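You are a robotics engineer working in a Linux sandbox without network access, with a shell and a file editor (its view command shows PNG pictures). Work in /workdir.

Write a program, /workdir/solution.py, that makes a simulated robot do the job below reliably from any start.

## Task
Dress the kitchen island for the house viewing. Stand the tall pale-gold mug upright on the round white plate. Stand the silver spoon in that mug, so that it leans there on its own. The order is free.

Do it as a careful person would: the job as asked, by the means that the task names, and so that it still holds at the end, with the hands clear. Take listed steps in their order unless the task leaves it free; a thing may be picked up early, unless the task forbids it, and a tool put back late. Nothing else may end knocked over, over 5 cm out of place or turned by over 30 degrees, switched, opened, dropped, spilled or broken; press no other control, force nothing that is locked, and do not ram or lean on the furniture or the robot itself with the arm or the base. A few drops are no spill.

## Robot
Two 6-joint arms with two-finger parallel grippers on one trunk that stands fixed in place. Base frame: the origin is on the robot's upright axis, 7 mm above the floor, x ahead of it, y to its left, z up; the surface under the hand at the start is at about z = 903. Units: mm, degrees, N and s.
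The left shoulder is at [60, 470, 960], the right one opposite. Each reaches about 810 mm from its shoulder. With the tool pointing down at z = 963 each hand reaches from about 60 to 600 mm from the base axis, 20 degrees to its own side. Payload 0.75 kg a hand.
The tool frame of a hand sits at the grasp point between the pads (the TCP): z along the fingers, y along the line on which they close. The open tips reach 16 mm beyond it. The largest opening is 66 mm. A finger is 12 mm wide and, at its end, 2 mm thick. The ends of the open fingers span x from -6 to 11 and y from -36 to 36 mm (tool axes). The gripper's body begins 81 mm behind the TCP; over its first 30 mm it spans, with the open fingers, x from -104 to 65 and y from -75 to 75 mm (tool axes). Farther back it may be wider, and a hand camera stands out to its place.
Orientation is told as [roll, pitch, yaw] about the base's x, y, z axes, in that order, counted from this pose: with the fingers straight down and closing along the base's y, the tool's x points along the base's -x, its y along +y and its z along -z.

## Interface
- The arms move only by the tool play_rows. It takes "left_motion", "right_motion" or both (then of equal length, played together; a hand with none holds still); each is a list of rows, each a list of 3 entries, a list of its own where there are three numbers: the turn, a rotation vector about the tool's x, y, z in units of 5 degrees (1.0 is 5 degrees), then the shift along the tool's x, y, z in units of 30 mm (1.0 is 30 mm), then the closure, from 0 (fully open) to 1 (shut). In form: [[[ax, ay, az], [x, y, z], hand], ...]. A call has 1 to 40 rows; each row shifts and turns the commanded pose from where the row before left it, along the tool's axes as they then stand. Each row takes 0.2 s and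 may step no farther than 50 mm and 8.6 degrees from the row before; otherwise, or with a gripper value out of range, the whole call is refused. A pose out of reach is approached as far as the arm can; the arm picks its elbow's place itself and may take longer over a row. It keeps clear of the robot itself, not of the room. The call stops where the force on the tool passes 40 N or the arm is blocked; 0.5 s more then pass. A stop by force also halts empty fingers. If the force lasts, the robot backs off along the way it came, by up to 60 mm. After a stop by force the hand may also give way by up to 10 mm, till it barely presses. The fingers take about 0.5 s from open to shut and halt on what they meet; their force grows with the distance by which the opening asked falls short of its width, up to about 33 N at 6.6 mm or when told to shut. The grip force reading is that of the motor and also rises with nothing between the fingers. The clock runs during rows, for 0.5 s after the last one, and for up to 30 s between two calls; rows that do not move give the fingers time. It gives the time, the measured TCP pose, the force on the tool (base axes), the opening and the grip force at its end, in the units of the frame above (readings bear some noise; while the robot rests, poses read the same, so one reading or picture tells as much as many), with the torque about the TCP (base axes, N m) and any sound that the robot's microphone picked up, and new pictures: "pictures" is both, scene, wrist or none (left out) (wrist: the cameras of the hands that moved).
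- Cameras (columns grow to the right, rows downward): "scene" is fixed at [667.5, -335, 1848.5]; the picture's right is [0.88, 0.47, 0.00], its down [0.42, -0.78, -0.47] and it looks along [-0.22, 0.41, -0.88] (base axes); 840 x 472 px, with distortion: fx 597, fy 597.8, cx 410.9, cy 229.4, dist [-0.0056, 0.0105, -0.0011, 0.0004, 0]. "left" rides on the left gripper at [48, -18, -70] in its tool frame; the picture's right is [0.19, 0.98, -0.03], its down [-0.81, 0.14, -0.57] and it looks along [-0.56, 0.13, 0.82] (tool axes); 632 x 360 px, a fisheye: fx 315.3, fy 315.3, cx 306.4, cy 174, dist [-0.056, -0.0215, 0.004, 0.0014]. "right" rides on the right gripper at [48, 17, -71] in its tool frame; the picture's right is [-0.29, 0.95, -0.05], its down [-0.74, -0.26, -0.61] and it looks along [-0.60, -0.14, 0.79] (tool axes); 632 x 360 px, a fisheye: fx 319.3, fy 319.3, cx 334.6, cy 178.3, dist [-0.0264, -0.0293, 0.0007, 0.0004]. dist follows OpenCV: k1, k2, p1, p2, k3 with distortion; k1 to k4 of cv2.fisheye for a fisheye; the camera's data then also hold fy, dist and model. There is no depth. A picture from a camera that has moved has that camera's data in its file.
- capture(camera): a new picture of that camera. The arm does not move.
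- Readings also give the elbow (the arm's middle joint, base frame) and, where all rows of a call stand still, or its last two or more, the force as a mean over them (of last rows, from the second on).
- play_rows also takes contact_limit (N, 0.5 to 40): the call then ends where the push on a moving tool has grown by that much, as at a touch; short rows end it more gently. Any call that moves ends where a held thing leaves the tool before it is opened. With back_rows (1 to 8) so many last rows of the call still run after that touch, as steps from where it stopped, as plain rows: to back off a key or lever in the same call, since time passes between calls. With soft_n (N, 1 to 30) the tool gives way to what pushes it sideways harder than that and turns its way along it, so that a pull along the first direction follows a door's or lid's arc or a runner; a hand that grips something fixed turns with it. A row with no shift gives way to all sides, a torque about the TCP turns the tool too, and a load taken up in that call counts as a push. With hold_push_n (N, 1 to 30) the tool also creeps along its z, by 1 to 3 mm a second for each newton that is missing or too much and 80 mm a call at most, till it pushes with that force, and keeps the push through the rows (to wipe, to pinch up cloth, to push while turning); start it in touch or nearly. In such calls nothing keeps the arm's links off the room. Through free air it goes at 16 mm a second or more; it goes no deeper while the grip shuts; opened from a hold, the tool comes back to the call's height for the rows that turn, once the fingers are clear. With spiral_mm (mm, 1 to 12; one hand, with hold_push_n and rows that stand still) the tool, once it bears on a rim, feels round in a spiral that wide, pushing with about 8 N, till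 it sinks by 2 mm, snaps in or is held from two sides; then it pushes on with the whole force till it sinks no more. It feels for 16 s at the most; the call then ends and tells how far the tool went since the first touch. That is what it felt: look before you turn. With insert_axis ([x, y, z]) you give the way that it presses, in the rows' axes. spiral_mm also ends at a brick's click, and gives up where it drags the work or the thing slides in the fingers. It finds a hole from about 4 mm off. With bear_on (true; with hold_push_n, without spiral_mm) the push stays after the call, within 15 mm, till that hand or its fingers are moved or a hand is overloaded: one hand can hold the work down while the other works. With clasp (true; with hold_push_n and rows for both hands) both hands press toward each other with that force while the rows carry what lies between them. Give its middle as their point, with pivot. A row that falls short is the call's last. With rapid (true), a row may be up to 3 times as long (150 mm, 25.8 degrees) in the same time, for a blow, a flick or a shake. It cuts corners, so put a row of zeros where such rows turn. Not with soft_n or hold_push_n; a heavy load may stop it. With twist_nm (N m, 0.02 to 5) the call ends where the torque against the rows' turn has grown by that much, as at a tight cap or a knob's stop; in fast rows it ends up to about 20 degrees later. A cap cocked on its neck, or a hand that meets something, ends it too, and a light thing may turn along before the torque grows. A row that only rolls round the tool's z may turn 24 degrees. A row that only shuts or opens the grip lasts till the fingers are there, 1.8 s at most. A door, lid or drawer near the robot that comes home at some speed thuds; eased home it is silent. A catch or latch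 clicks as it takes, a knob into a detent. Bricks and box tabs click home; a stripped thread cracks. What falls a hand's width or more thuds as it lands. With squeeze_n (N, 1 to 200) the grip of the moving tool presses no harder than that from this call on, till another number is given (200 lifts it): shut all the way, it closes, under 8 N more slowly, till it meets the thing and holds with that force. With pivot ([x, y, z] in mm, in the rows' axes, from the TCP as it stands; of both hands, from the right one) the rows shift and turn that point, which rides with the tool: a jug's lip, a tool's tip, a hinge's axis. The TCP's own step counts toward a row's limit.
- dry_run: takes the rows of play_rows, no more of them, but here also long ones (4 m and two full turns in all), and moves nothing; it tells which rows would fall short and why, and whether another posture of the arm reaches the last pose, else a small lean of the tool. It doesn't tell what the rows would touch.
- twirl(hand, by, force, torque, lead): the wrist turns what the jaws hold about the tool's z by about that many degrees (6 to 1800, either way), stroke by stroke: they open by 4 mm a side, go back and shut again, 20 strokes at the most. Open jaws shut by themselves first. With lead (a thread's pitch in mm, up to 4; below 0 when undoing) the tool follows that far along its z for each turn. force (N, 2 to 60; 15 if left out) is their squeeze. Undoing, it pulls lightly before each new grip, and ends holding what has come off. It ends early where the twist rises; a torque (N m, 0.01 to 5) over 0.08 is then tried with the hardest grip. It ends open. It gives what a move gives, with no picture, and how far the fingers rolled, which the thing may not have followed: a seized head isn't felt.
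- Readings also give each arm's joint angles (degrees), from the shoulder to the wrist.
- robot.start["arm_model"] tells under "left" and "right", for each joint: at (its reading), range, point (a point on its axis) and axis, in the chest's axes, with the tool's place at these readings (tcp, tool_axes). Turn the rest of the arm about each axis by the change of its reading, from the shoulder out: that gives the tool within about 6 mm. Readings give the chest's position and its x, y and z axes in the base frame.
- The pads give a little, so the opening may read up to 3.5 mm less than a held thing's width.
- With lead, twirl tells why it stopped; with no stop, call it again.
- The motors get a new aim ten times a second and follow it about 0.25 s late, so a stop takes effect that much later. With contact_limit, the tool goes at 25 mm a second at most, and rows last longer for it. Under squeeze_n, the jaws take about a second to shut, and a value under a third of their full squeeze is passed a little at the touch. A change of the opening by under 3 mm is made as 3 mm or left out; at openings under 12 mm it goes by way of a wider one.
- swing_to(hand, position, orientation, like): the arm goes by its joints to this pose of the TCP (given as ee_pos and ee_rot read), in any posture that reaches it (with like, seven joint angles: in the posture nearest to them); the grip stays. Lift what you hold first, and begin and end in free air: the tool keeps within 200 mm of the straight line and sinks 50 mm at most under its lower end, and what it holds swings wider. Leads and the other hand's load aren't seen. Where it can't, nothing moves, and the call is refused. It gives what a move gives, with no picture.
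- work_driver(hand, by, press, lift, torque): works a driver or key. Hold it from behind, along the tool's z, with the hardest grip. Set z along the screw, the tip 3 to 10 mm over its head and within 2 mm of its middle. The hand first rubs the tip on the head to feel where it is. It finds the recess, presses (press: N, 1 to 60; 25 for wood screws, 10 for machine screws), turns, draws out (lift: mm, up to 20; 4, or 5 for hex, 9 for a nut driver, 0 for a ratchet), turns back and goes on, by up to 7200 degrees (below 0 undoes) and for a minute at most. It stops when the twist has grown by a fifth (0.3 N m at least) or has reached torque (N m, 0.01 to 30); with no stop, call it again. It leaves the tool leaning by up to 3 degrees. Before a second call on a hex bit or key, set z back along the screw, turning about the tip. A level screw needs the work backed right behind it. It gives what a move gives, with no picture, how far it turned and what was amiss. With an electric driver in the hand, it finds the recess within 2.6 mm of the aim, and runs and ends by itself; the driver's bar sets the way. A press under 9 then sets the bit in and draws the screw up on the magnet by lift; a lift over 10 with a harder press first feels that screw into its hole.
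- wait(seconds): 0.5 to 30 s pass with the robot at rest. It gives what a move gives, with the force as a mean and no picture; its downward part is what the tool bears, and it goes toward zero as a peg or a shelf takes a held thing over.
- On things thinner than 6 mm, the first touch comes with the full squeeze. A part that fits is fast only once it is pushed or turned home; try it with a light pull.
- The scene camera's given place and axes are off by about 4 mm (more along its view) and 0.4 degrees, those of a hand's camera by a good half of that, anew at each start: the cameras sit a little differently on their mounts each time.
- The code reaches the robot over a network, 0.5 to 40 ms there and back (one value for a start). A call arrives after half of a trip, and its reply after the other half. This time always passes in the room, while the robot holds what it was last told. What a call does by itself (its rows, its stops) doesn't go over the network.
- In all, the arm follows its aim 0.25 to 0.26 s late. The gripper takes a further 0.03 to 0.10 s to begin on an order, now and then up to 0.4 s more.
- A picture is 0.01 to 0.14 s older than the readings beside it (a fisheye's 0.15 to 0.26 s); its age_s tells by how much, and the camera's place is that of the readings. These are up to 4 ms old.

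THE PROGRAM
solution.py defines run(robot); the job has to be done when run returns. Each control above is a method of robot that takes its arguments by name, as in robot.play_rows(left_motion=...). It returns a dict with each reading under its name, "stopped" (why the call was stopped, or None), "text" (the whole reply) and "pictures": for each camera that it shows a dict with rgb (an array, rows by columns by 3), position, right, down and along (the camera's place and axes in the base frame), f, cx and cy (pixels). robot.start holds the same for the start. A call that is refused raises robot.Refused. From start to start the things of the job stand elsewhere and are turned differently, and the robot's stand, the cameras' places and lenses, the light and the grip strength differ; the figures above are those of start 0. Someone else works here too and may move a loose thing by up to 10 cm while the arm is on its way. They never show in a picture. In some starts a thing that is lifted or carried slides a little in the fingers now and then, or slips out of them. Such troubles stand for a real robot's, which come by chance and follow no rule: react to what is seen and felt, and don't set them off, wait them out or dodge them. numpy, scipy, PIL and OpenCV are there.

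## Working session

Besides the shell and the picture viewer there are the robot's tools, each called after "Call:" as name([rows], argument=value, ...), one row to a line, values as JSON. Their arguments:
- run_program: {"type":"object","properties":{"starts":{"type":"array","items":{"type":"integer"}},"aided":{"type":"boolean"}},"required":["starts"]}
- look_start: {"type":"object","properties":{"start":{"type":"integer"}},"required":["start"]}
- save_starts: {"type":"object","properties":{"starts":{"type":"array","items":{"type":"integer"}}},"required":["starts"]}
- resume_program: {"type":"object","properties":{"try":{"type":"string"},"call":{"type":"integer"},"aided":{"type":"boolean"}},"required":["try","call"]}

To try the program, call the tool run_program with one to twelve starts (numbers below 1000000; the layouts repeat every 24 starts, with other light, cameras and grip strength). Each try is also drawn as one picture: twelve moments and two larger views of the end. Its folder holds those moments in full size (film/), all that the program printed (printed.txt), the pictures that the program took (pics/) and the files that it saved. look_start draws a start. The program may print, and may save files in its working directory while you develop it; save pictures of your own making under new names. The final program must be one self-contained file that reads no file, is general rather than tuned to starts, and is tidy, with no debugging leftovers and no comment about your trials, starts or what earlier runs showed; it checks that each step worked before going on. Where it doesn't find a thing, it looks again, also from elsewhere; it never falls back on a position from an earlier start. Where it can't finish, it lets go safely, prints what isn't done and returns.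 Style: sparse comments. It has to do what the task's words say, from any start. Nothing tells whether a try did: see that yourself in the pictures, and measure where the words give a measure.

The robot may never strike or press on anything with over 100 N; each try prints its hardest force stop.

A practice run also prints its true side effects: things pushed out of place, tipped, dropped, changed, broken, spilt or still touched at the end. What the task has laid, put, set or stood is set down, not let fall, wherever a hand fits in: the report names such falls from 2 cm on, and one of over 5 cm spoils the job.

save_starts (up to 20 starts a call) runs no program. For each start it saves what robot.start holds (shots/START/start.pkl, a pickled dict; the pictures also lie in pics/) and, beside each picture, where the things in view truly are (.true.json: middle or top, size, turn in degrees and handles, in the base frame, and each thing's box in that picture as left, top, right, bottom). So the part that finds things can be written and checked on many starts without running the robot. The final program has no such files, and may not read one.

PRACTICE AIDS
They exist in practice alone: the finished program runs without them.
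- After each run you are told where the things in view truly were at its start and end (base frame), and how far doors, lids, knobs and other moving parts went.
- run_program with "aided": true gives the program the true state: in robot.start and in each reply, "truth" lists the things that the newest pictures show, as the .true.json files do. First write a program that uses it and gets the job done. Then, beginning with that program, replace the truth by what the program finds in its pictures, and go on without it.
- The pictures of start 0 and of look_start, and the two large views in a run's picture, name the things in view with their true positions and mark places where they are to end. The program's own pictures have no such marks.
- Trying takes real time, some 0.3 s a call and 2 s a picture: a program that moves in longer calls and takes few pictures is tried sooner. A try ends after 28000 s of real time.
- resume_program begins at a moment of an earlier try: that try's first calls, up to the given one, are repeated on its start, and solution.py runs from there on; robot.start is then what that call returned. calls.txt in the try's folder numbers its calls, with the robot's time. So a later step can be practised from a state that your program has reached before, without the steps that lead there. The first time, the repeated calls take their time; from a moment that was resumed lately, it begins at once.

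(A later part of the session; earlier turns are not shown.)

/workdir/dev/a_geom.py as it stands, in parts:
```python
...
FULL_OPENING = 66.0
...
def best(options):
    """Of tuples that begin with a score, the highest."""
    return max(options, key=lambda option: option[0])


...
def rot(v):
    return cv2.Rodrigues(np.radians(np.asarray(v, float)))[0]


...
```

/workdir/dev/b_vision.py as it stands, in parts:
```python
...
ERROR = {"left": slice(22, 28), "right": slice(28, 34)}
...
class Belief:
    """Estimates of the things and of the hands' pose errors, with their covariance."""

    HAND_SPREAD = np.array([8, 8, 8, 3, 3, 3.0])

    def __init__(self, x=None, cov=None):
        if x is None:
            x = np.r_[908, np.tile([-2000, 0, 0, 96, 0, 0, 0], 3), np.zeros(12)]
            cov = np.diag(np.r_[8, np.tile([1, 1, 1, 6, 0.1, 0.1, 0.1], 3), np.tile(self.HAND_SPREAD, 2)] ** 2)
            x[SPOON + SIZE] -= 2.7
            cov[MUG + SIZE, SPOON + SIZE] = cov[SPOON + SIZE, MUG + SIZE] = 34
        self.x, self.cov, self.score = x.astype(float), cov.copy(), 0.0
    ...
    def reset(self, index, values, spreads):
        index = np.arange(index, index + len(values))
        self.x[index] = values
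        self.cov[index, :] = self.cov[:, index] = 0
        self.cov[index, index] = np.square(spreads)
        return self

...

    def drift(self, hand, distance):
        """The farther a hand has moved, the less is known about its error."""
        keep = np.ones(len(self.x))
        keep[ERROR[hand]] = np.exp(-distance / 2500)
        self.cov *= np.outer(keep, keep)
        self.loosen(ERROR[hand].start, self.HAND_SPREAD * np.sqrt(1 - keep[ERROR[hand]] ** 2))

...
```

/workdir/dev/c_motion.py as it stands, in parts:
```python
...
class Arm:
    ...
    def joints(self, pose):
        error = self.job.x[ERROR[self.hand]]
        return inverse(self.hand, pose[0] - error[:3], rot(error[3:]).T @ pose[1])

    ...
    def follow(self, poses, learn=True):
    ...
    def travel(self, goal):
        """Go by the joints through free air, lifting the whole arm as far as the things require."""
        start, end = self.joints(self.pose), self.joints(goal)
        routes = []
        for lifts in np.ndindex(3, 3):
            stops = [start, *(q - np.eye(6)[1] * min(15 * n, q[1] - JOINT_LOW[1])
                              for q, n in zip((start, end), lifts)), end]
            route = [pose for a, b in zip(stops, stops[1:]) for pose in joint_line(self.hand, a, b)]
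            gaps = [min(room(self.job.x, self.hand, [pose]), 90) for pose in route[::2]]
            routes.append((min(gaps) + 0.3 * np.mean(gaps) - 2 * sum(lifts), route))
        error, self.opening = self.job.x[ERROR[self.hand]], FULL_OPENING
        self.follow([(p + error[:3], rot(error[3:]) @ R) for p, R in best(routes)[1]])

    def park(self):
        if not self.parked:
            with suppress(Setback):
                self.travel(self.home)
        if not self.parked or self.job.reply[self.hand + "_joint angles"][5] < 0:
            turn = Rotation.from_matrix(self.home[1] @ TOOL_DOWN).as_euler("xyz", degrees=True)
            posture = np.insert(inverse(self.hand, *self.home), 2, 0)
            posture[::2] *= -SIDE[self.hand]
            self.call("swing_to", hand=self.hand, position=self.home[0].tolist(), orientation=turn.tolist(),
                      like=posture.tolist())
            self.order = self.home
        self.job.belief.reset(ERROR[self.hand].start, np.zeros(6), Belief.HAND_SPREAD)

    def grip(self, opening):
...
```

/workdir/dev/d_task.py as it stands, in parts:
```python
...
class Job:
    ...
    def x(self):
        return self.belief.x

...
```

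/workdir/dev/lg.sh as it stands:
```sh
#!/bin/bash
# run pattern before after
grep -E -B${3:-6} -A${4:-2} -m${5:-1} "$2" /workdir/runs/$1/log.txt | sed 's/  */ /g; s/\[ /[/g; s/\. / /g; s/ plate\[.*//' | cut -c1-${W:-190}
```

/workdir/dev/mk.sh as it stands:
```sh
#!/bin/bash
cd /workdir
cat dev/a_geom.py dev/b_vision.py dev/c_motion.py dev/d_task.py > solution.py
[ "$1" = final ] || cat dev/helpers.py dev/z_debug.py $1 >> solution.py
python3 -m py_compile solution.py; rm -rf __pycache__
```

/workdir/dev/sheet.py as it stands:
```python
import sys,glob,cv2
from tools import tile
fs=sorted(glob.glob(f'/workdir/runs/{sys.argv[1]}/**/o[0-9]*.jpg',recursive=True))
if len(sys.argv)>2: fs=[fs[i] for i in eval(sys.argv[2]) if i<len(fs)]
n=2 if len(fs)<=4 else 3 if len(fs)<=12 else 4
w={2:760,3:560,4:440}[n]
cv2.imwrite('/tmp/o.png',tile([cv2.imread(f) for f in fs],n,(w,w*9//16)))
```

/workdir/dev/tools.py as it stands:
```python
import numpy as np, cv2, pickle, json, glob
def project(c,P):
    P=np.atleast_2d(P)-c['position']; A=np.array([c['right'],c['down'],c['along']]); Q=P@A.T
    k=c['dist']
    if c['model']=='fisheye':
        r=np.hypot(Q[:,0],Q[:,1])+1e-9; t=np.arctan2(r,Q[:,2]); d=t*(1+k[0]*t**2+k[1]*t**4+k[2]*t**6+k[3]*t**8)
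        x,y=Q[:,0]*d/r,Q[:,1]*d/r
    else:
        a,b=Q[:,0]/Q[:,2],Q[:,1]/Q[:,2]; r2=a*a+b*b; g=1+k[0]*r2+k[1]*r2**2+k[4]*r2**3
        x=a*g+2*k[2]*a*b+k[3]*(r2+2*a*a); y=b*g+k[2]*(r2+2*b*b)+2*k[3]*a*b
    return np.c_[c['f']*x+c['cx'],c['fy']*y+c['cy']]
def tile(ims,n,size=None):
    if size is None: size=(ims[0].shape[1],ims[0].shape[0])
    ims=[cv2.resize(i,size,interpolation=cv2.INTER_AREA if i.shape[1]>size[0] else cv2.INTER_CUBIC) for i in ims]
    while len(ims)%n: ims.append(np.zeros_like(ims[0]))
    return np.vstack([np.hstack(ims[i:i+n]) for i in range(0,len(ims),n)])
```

```bash
cd /workdir; W=200 dev/lg.sh 021_start3 PRINT 14 0 3; python3 dev/sheet.py 021_start3 "range(12)"
```

```text
[18.0 #6] follow left 29 [357.1 214.1 1136.5] miss [-1.1 -3.7 -7.6] [1.4 0.2 -0.2] F [-0.5 1.3 5 ] w 66.0 q [-41 -11 94 1 68 0]
[18.0 #7] view 1 left look_into_mug mug[469 123 987] y89 t0 z910 spoon[464 -265 919] y89 t0 z910
[18.0 #7] fit mug 0.79 OK [475.4 100.2 88.1 99.5 0 0 0 ] tab 917.8 err [6.7 -3.8 -0.9 -0.5] hand [3.5 -3.5 4.9 -4.3 2.3 -0.1]
[18.0 #7] fit plate 0.66 OK [548.1 -62.3 -0 91.4 0 0 0 ] tab 917.4 err [5.1 -4.3 -0 -0.4] hand [4 -4.7 5.1 -3.9 2.5 -0.1]
[18.0 #7] leaning 0.26
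[18.0 #7] fit spoon 0.47 OK [482 -195.4 86.9 97.1 -0 0.3 2 ] tab 915.6 err [16.9 6.2 -2.1 -0.4] hand 
[18.0 #7] state lies True in False off 178.6
[18.0 #7] == move_mug left [547.1 -62.7 88 99.6 6.5]
[25.4 #8] follow left 24 [328.5 154.3 1015.9] miss [3.3 6 -5.3] [1 0.8 1.5] F [0.2 -1.5 5.4] w 66.0 q [-75 3 122 80 67 -117]
[32.1 #9] follow right 30 [401.2 -184.7 1187.3] miss [-2.8 0.6 8.2] [0.6 -1.3 -0.3] F [-14.8 -12.8 -16.1] w 66.0 q [40 7 55 0 94 0]
[32.1 #10] view 2 left expect mug[469 123 987] y89 t0 z910 spoon[464 -265 919] y89 t0 z910
[32.1 #10] fit mug 0.12 NO [475.4 100.5 88.1 99.2 0 0 0 ] tab 918.2 err [6.7 -3.5 -0.9 -0.8] hand [5.1 -5.5 0.1 -3.4 4.3 -0.2]
[33.8 #11] grip left 66.0 66.0 0.1 mug[469 123 987] y89 t0 z910 spoon[464 -265 919] y89 t0 z910
[38.7 #12] follow left 21 [221.8 160.5 1010.4] miss [0.8 -3.3 -3.2] [0.2 0.1 -0.3] F [2.6 8.9 -1.9] w 66.0 q [-95 3 124 70 82 -121]
[38.7 #12] PRINT Setback: the mug is not where it was
--
[63.5 #17] follow left 30 [353.8 214.6 1131.2] miss [-3.9 0.5 2.6] [0.6 -0.7 -0.4] F [0.1 1.2 7.9] w 66.0 q [-41 -13 95 1 67 0]
[63.5 #18] view 4 left look_into_mug mug[469 123 987] y89 t0 z910 spoon[464 -265 919] y89 t0 z910
[63.5 #18] fit mug 0.81 OK [473.2 100.2 87.8 99.7 0 0 0 ] tab 914.7 err [4.5 -3.9 -1.2 -0.3] hand [1.2 -2.7 2.5 -4.3 2.4 -0.4]
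[63.5 #18] fit plate 0.71 OK [546.5 -62.8 -0 91.7 0 0 0 ] tab 914.6 err [3.5 -4.8 -0 -0.1] hand [1.2 -4.7 3 -3.9 2.5 -0 ]
[63.5 #18] leaning 0.25
[63.5 #18] fit spoon 0.48 OK [480.8 -196.5 86.8 97.3 -0 0.3 1.6] tab 913.3 err [15.7 5.2 -2.2 -0.2] hand 
[63.5 #18] state lies True in False off 179.1
[63.5 #18] == move_mug left [545.8 -63 88 99.7 6.5]
[71.1 #19] follow left 24 [326.8 154.4 1013.7] miss [2.5 6.3 -5.2] [0.7 0.9 1.1] F [-0.2 -1.6 5.9] w 66.0 q [-75 3 123 81 67 -117]
[77.6 #20] follow right 29 [400 -185.2 1185.1] miss [-3.4 3.8 2.4] [-0.2 -0.7 -0.5] F [-14.9 -13.2 -17.7] w 66.0 q [41 8 56 -1 94 1]
[77.6 #21] view 5 left expect mug[469 123 987] y89 t0 z910 spoon[464 -265 919] y89 t0 z910
[77.6 #21] fit mug 0.1 NO [473.3 100.4 88.1 99.4 0 0 0 ] tab 915.1 err [4.7 -3.6 -0.9 -0.6] hand [1.9 -5.2 -2 -3.2 4.3 -0.1]
[79.3 #22] grip left 66.0 66.0 0.0 mug[469 123 987] y89 t0 z910 spoon[464 -265 919] y89 t0 z910
[84.2 #23] follow left 21 [219.3 161.6 1008.5] miss [1.8 -1 -7.5] [1.4 -0.1 -0.4] F [2.5 6.9 -3.6] w 66.0 q [-94 3 125 70 82 -122]
[84.2 #23] PRINT Setback: the mug is not where it was
--
[124.0 #32] view 8 right search mug[469 123 987] y89 t0 z910 spoon[464 -265 919] y89 t0 z910
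[124.0 #32] fit spoon 0.7 OK [451.1 -204.3 87.2 97.1 -0 0.2 3.8] tab 912.1 err [-14 -2.7 -1.8 -0.4] hand [-6.6 -2.2 3.4 0.6 0.2 0.5]
[124.0 #32] state lies True in False off 178.3
[132.2 #33] follow right 27 [270 -690 1150.] miss [0.3 -1.9 0.6] [0 -0.8 0.1] F [6.6 -7.1 3 ] w 66.0 q [-48 -14 89 4 94 -21]
[132.2 #33] == move_mug left [544.6 -62.4 87.1 99.8 6.5]
[142.3 #35] follow left 44 [326.9 156.7 1012.6] miss [2.2 3.8 5.6] [0.1 -0.9 0.7] F [-0.8 -2.5 5.7] w 66.0 q [-74 1 123 81 64 -118]
[148.9 #36] follow right 29 [399.1 -184.8 1184 ] miss [-2.7 1.9 -0.5] [-0.4 -0.2 -0.2] F [-14 -13.8 -16.4] w 66.0 q [40 7 58 0 94 0]
[148.9 #37] view 9 left expect mug[469 123 987] y89 t0 z910 spoon[464 -265 919] y89 t0 z910
[148.9 #37] fit mug 0.79 OK [471.4 99.4 87.5 99.8 0 0 0 ] tab 912.7 err [2.8 -4.6 -1.5 -0.2] hand [6.6 12.7 -9.9 -0.7 4.2 4.2]
[151.0 #38] follow left 6 [381.9 162.5 1013.2] miss [0.4 2.2 -0.6] [0.1 0.4 0.1] F [-7.2 10.8 0.4] w 66.0 q [-66 3 121 90 55 -118]
[151.0 #39] view 10 left expect mug[555 104 987] y89 t27 z887 spoon[464 -265 919] y89 t0 z910
[151.0 #39] fit mug 0.36 NO [470.8 95.6 87 99.7 0 0 0 ] tab 912.1 err [-83.8 10.6 -2 -0.3] hand [9.1 20.2 -6.3 -0.7 5.1 2.2]
[152.6 #40] grip left 66.0 66.0 0.1 mug[489 147 939] y57 t85 z868 spoon[464 -265 919] y89 t0 z910
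[157.5 #41] follow left 21 [272.4 169.2 1012.6] miss [0.9 -3.5 -10.6] [1.8 0.1 -0.3] F [2.7 -13 -4.4] w 66.0 q [-86 0 127 80 71 -121]
[157.5 #41] PRINT Setback: the mug is not where it was
```

View /tmp/o.png

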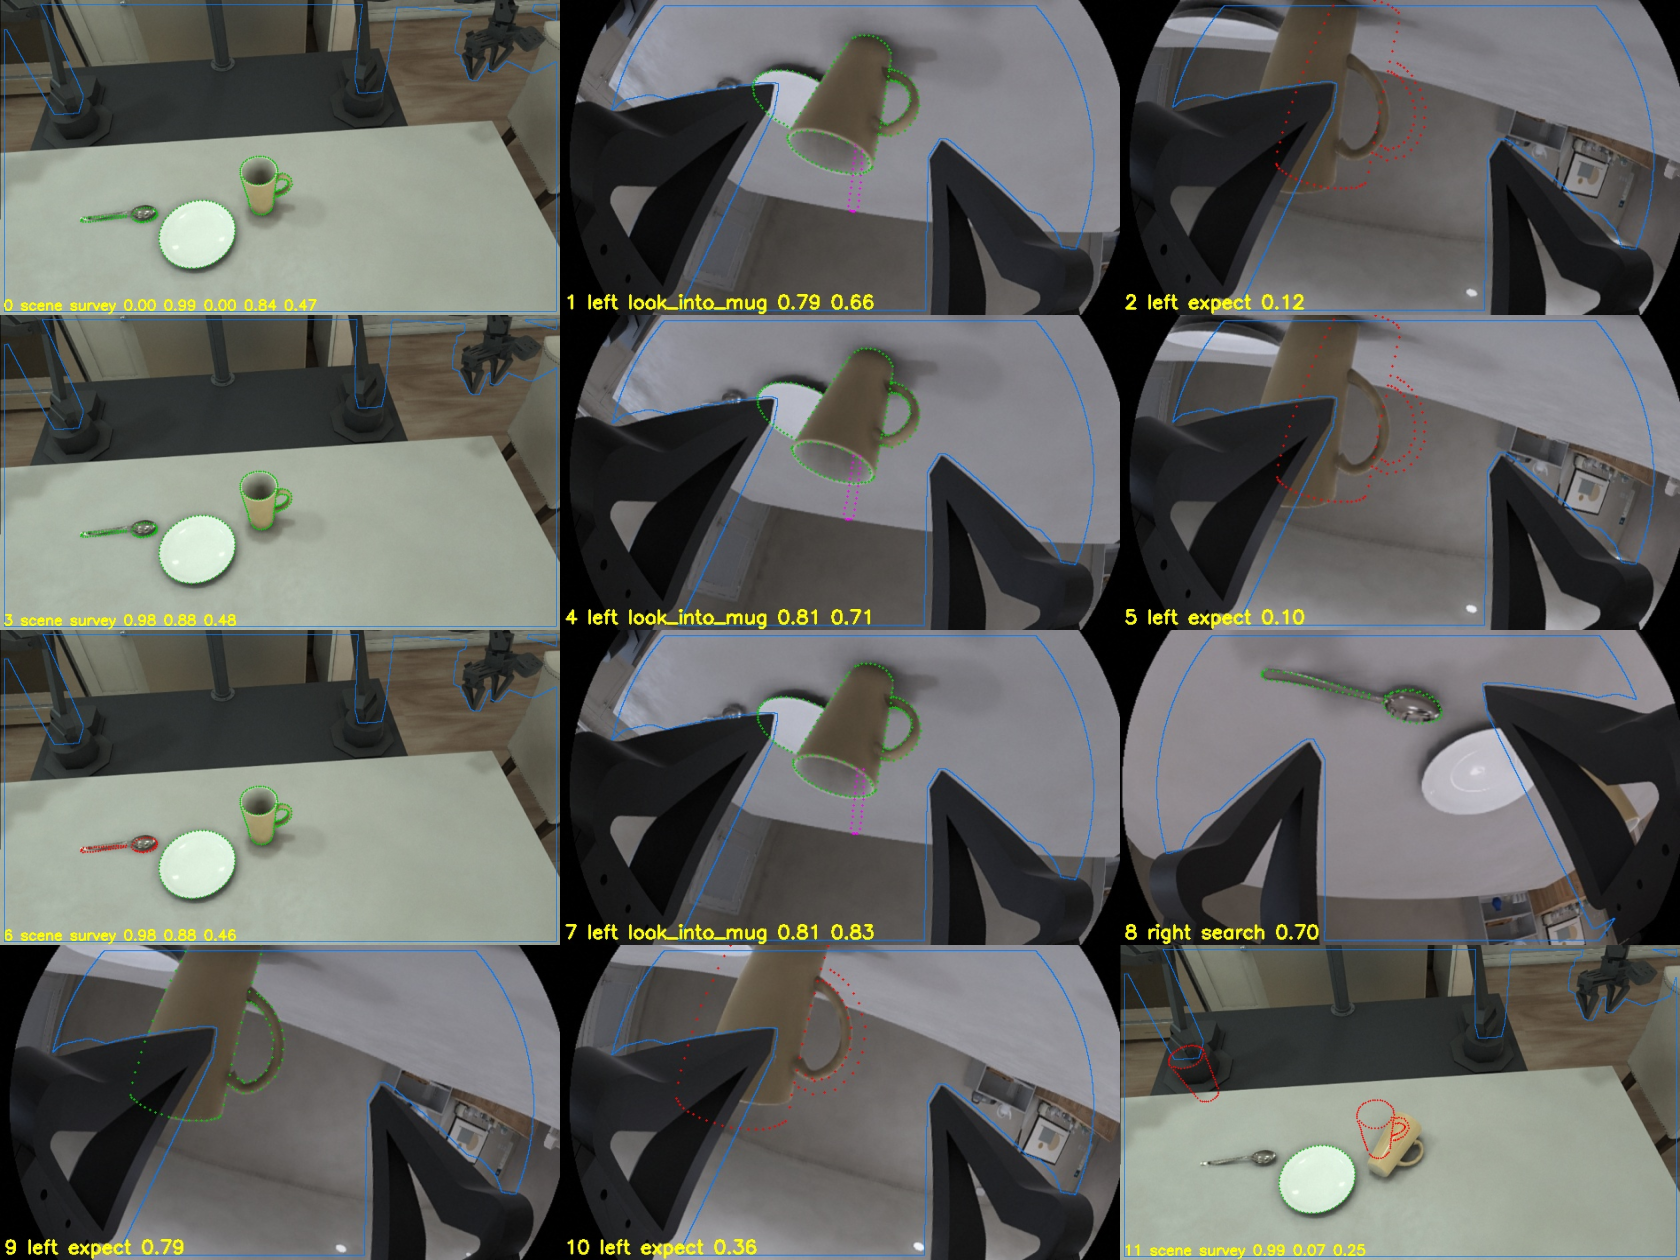

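```bash
cd /workdir; python3 - <<'E'
p='dev/c_motion.py'; s=open(p).read()
s=s.replace('''        start, end = self.joints(self.pose), self.joints(goal)
''','''        self.job.belief.forget(self.hand)
        start, end = self.joints(self.pose), self.joints(goal)
''')
s=s.replace('''        error, self.opening = self.job.x[ERROR[self.hand]], FULL_OPENING
        self.follow([(p + error[:3], rot(error[3:]) @ R) for p, R in best(routes)[1]])
''','''        self.opening = FULL_OPENING
        self.follow(best(routes)[1])
''')
s=s.replace('''        self.job.belief.reset(ERROR[self.hand].start, np.zeros(6), Belief.HAND_SPREAD)
''','')
open(p,'w').write(s)
p='dev/b_vision.py'; s=open(p).read()
s=s.replace('''    def drift(self, hand, distance):''','''    def forget(self, hand):
        self.reset(ERROR[hand].start, np.zeros(6), self.HAND_SPREAD)

    def drift(self, hand, distance):''').replace("HAND_SPREAD = np.array([8, 8, 8, 3, 3, 3.0])","HAND_SPREAD = np.array([9, 9, 9, 3.2, 3.2, 3.2])")
open(p,'w').write(s)
E
dev/mk.sh
```

```text
(no output)
```

Call:
run_program(starts=[3,0,8,13], aided=true)

```text
start 3: the program ran to its end; ended at 267 s after 106 calls; force stops 0; side effects: none; picture: runs/022_start3/film.png
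truly, at the start (base frame, mm): latte mug middle [469.0, 123.0, 987.0], turned 89.0 degrees; side plate top [543.0, -58.0, 916.0], turned 179.0 degrees; spoon middle [464.0, -265.0, 919.0], turned 89.0 degrees; gold mug top [469.0, 105.0, 917.0], turned 89.0 degrees; side plate middle [543.0, -58.0, 920.0], turned 179.0 degrees
truly, at the end (base frame, mm): latte mug middle [546.0, -39.0, 993.0], turned 90.0 degrees; side plate top [543.0, -58.0, 916.0], turned 179.0 degrees; spoon middle [566.0, -49.0, 1018.0], turned -163.0 degrees; gold mug top [546.0, -56.0, 923.0], turned 90.0 degrees
truly, parts that move: middle island unit drawer slides from 0 (shut) to 475 (open) mm: 0 at the start, 0 to 0 on the way, 0 at the end
41 Setback: the mug is not where it was
267 Done.
t 266.9 calls 106 views 30

start 0: the program ran to its end; ended at 479 s after 170 calls; force stops 0; side effects: none; picture: runs/022_start0/film.png
truly, at the start (base frame, mm): latte mug middle [504.0, 277.0, 981.0], turned 91.0 degrees; side plate top [704.0, 94.0, 909.0], turned -82.0 degrees; spoon middle [507.0, -110.0, 912.0], turned 91.0 degrees
truly, at the end (base frame, mm): latte mug middle [707.0, 122.0, 988.0], turned 92.0 degrees; side plate top [704.0, 94.0, 909.0], turned -82.0 degrees; spoon middle [697.0, 88.0, 1010.0], turned 69.0 degrees; gold mug top [708.0, 105.0, 916.0], turned 92.0 degrees
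truly, parts that move: middle island unit drawer slides from 0 (shut) to 475 (open) mm: 0 at the start, 0 to 0 on the way, 0 at the end; near island unit drawer slides from 0 (shut) to 475 (open) mm: 0 at the start, 0 to 0 on the way, 0 at the end
373 Setback: the things cannot be brought together
435 Setback: the things cannot be brought together
468 Setback: the things cannot be brought together
479 Not done: the spoon is not seen in the mug
t 479.3 calls 170 views 50

start 8: the program ran to its end; ended at 608 s after 216 calls; force stops 0; side effects: none; picture: runs/022_start8/film.png
truly, at the start (base frame, mm): latte mug middle [486.0, 94.0, 980.0], turned 91.0 degrees; side plate top [681.0, -72.0, 916.0], turned -92.0 degrees; spoon middle [495.0, -292.0, 918.0], turned 91.0 degrees
truly, at the end (base frame, mm): latte mug middle [669.0, -59.0, 986.0], turned 111.0 degrees; side plate top [681.0, -72.0, 916.0], turned -92.0 degrees; spoon middle [693.0, -72.0, 1009.0], turned 156.0 degrees; gold mug top [674.0, -74.0, 923.0], turned 111.0 degrees
46 Setback: the mug is not where it was
357 Setback: the spoon cannot be brought over the mug
471 Setback: a pose is out of the right hand's reach
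608 Done.
t 608.2 calls 216 views 59

start 13: the program ran to its end; ended at 306 s after 132 calls; force stops 0; side effects: none; picture: runs/022_start13/film.png
truly, at the start (base frame, mm): latte mug middle [482.0, 663.0, 990.0], turned 95.0 degrees; side plate top [690.0, 448.0, 919.0], turned -34.0 degrees; spoon middle [518.0, 277.0, 921.0], turned 95.0 degrees; gold mug top [483.0, 645.0, 920.0], turned 95.0 degrees
truly, at the end (base frame, mm): latte mug middle [692.0, 463.0, 996.0], turned 77.0 degrees; spoon middle [679.0, 433.0, 1023.0], turned -121.0 degrees
truly, parts that move: middle island unit drawer slides from 0 (shut) to 475 (open) mm: 0 at the start, 0 to 0 on the way, 0 at the end; far island unit drawer slides from 0 (shut) to 475 (open) mm: 0 at the start, 0 to 0 on the way, 0 at the end
129 Setback: stopped in row 18 (left hand): the held thing left the tool
198 Setback: stopped in row 20 (left hand): the held thing left the tool
306 Done.
t 306.0 calls 132 views 30
```

```bash
cd /workdir && ls -la . dev && cat dev/mk.sh && wc -l dev/*.py && cat dev/a_geom.py
```

```text
.:
total 96
drwxr-xr-x  8 agent agent  4096 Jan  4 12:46 .
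drwxr-xr-x 22 root  root   4096 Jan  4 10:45 ..
drwxr-xr-x  2 agent agent  4096 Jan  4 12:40 dev
drwxr-xr-x  2 agent agent  4096 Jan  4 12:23 old
drwxr-xr-x  2 agent agent  4096 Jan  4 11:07 pics
drwxr-xr-x 55 agent agent  4096 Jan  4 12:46 runs
drwxr-xr-x 82 agent agent  4096 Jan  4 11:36 shots
-rw-r--r--  1 agent agent 63349 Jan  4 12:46 solution.py
drwxr-xr-x  3 agent agent  4096 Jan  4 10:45 start0

dev:
total 188
drwxr-xr-x 2 agent agent  4096 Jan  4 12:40 .
drwxr-xr-x 8 agent agent  4096 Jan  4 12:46 ..
-rw-r--r-- 1 agent agent  4774 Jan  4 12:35 a_geom.py
-rw-r--r-- 1 agent agent 21879 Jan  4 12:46 b_vision.py
-rw-r--r-- 1 agent agent  2869 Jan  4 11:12 base0.py
-rw-r--r-- 1 agent agent  8585 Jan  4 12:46 c_motion.py
-rw-r--r-- 1 agent agent 21826 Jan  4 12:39 d_task.py
-rw-r--r-- 1 agent agent   824 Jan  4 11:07 e1.py
-rw-r--r-- 1 agent agent  1754 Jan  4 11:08 e2.py
-rw-r--r-- 1 agent agent  1321 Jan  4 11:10 e3.py
-rw-r--r-- 1 agent agent  1712 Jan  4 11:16 e4.py
-rw-r--r-- 1 agent agent  1688 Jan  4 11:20 e5.py
-rw-r--r-- 1 agent agent  1309 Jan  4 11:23 e6.py
-rw-r--r-- 1 agent agent   690 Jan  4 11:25 e7.py
-rw-r--r-- 1 agent agent  1389 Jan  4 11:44 helpers.py
-rw-r--r-- 1 agent agent  1420 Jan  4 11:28 lagfit.py
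-rwxr-xr-x 1 agent agent   183 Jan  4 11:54 lg.sh
-rwxr-xr-x 1 agent agent   228 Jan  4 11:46 mk.sh
-rw-r--r-- 1 agent agent  2722 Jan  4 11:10 shape.py
-rw-r--r-- 1 agent agent   343 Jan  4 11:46 sheet.py
-rw-r--r-- 1 agent agent  1421 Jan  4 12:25 t1.py
-rw-r--r-- 1 agent agent   875 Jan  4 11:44 t2.py
-rw-r--r-- 1 agent agent  2001 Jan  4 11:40 t3.py
-rw-r--r-- 1 agent agent  2178 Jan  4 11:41 t4.py
-rw-r--r-- 1 agent agent  1891 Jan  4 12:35 t5.py
-rw-r--r-- 1 agent agent  2960 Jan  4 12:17 t6.py
-rw-r--r-- 1 agent agent   896 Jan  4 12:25 t7.py
-rw-r--r-- 1 agent agent  1511 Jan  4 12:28 t8.py
-rw-r--r-- 1 agent agent   904 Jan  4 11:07 tools.py
-rw-r--r-- 1 agent agent   292 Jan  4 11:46 vt.py
-rw-r--r-- 1 agent agent  1858 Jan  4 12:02 x1.py
-rw-r--r-- 1 agent agent  1526 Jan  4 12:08 x2.py
-rw-r--r-- 1 agent agent  4896 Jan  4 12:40 z_debug.py
#!/bin/bash
cd /workdir
cat dev/a_geom.py dev/b_vision.py dev/c_motion.py dev/d_task.py > solution.py
[ "$1" = final ] || cat dev/helpers.py dev/z_debug.py $1 >> solution.py
python3 -m py_compile solution.py; rm -rf __pycache__
  157 dev/a_geom.py
  441 dev/b_vision.py
   55 dev/base0.py
  192 dev/c_motion.py
  481 dev/d_task.py
   18 dev/e1.py
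   30 dev/e2.py
   24 dev/e3.py
   31 dev/e4.py
   30 dev/e5.py
   22 dev/e6.py
   11 dev/e7.py
   22 dev/helpers.py
   30 dev/lagfit.py
   44 dev/shape.py
    7 dev/sheet.py
   19 dev/t1.py
   17 dev/t2.py
   49 dev/t3.py
   37 dev/t4.py
   33 dev/t5.py
   48 dev/t6.py
   14 dev/t7.py
   25 dev/t8.py
   16 dev/tools.py
    5 dev/vt.py
   29 dev/x1.py
   29 dev/x2.py
   66 dev/z_debug.py
 1982 total
"""Stand the mug on the plate and the spoon in the mug. Units: mm and degrees."""
import copy
from contextlib import suppress
from itertools import chain

import cv2
import numpy as np
from scipy.spatial import cKDTree
from scipy.spatial.transform import Rotation

HANDS = ("left", "right")
SIDE = {"left": 1, "right": -1}
UP = np.array([0.0, 0.0, 1.0])
TOOL_DOWN = np.diag([-1.0, 1.0, -1.0])
UPPER_ARM, FOREARM, HAND, CRANK = 305.94, 300.0, 200.0, 11.31
FULL_OPENING = 66.0


class Setback(Exception):
    """A step did not work; the scene has to be looked at afresh."""


class Impasse(Setback):
    """No step can be taken as things are."""


def best(options):
    """Of tuples that begin with a score, the highest."""
    return max(options, key=lambda option: option[0])


# ---------------------------------------------------------------- geometry

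def unit(v):
    v = np.asarray(v, float)
    return v / (np.linalg.norm(v, axis=-1, keepdims=True) + 1e-12)


def wrap(a):
    return (a + 180.0) % 360.0 - 180.0


def heading(a):
    a = np.radians(a)
    return np.stack([np.cos(a), np.sin(a), 0 * a], -1)


def bearing(v):
    return np.degrees(np.arctan2(v[1], v[0]))


def rot_z(a):
    c, s = np.cos(np.radians(a)), np.sin(np.radians(a))
    return np.array([[c, -s, 0], [s, c, 0], [0, 0, 1]])


def rot_y(a):
    c, s = np.cos(np.radians(a)), np.sin(np.radians(a))
    return np.array([[c, 0, s], [0, 1, 0], [-s, 0, c]])


def rot(v):
    return cv2.Rodrigues(np.radians(np.asarray(v, float)))[0]


def rotvec(R):
    return Rotation.from_matrix(R).as_rotvec(degrees=True)


def aim(azimuth, pitch):
    """Tool axes with the fingers pointing along azimuth, pitch below level."""
    return rot_z(azimuth) @ rot_y(90 + pitch)


def compose(a, b):
    return a[0] + a[1] @ b[0], a[1] @ b[1]


def inverted(pose):
    return -pose[0] @ pose[1], pose[1].T


def shifted(pose, shift):
    return pose[0] + shift, pose[1]


def raised(pose, height):
    return shifted(pose, height * UP)


def between(a, b, share):
    return a[0] + share * (b[0] - a[0]), rot(share * rotvec(b[1] @ a[1].T)) @ a[1]


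def apart(a, b):
    """Distance between two poses, with a degree counted as 3 mm."""
    return max(np.linalg.norm(b[0] - a[0]), 3 * np.linalg.norm(rotvec(b[1] @ a[1].T)))


def shoulder(hand):
    return np.array([60.0, 470.0 * SIDE[hand], 960.0])


def elbow(hand, q):
    return shoulder(hand) + UPPER_ARM * (rot_z(q[0]) @ rot_y(q[1] + CRANK))[:, 2]


def forward(hand, q):
    F = rot_z(q[0]) @ rot_y(q[1] + q[2])
    R = F @ rot_z(q[3]) @ rot_y(q[4]) @ rot_z(q[5])
    return elbow(hand, q) + FOREARM * F[:, 2] + HAND * R[:, 2], R


def inverse(hand, p, R):
    """Joint angles, signed as the right arm's; a pose too far off gives a straight arm."""
    w = p - HAND * R[:, 2] - shoulder(hand)
    d = np.linalg.norm(w)
    lift, bend = np.degrees(np.arccos(np.clip(
        [(UPPER_ARM ** 2 + d * d - FOREARM ** 2) / (2 * UPPER_ARM * d),
         (d * d - UPPER_ARM ** 2 - FOREARM ** 2) / (2 * UPPER_ARM * FOREARM)], -1, 1)))
    q = [bearing(w), np.degrees(np.arccos(w[2] / d)) - lift - CRANK, bend + CRANK]
    W = (rot_z(q[0]) @ rot_y(q[1] + q[2])).T @ R
    return np.array(q + [bearing(W[:, 2]), np.degrees(np.arccos(np.clip(W[2, 2], -1, 1))),
                         bearing([-W[2, 0], W[2, 1]])])


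def box(xs, ys, zs, n=3):
    axes = [np.linspace(lo, hi, n) for lo, hi in (xs, ys, zs)]
    return np.stack(np.meshgrid(*axes), -1).reshape(-1, 3)


FINGER_EDGES = np.linspace(box((-1.6, 8), (0, 2.1), (15, 15), 2)[::2],
                           box((-14, 15.1), (3.1, 17), (-20, -20), 2)[::2], 15, axis=1)
FINGER_HULLS = [np.vstack([*FINGER_EDGES, box((-20, 21), (3, 19), (-62, -40))]),
                np.vstack([box((-11, 18), (12, 22), (-45, -27)), box((-11, 18), (8, 27), (-40, -32))]),
                box((-3, 21), (3, 31), (-66, -42))]
HAND_HULLS = [box((-35, 35), (-75, 75), (-111, -62), 4), box((30, 65), (-35, 35), (-111, -62)),
              box((-135, -35), (-35, 35), (-150, -75), 4), box((-40, 40), (-40, 40), (-235, -111), 4)]


def on_both_fingers(points, opening):
    return [(points + [0, opening / 2, 0]) * [1, side, 1] for side in (1, -1)]


def finger_hulls(opening):
    return [hull for part in FINGER_HULLS for hull in on_both_fingers(part, opening)]


def arm_hulls(hand, p, R, opening):
    """Point clouds whose convex hulls cover the fingers, the hand and the two long links."""
    hulls = [p + h @ R.T for h in finger_hulls(opening) + HAND_HULLS]
    joints = [p - HAND * R[:, 2], elbow(hand, inverse(hand, p, R)), shoulder(hand)]
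    girth = box((-30, 30), (-30, 30), (-30, 30), 2)
    return hulls + [(np.linspace(a, b, 7)[:, None] + girth).reshape(-1, 3)
                    for a, b in zip(joints, joints[1:])]
```

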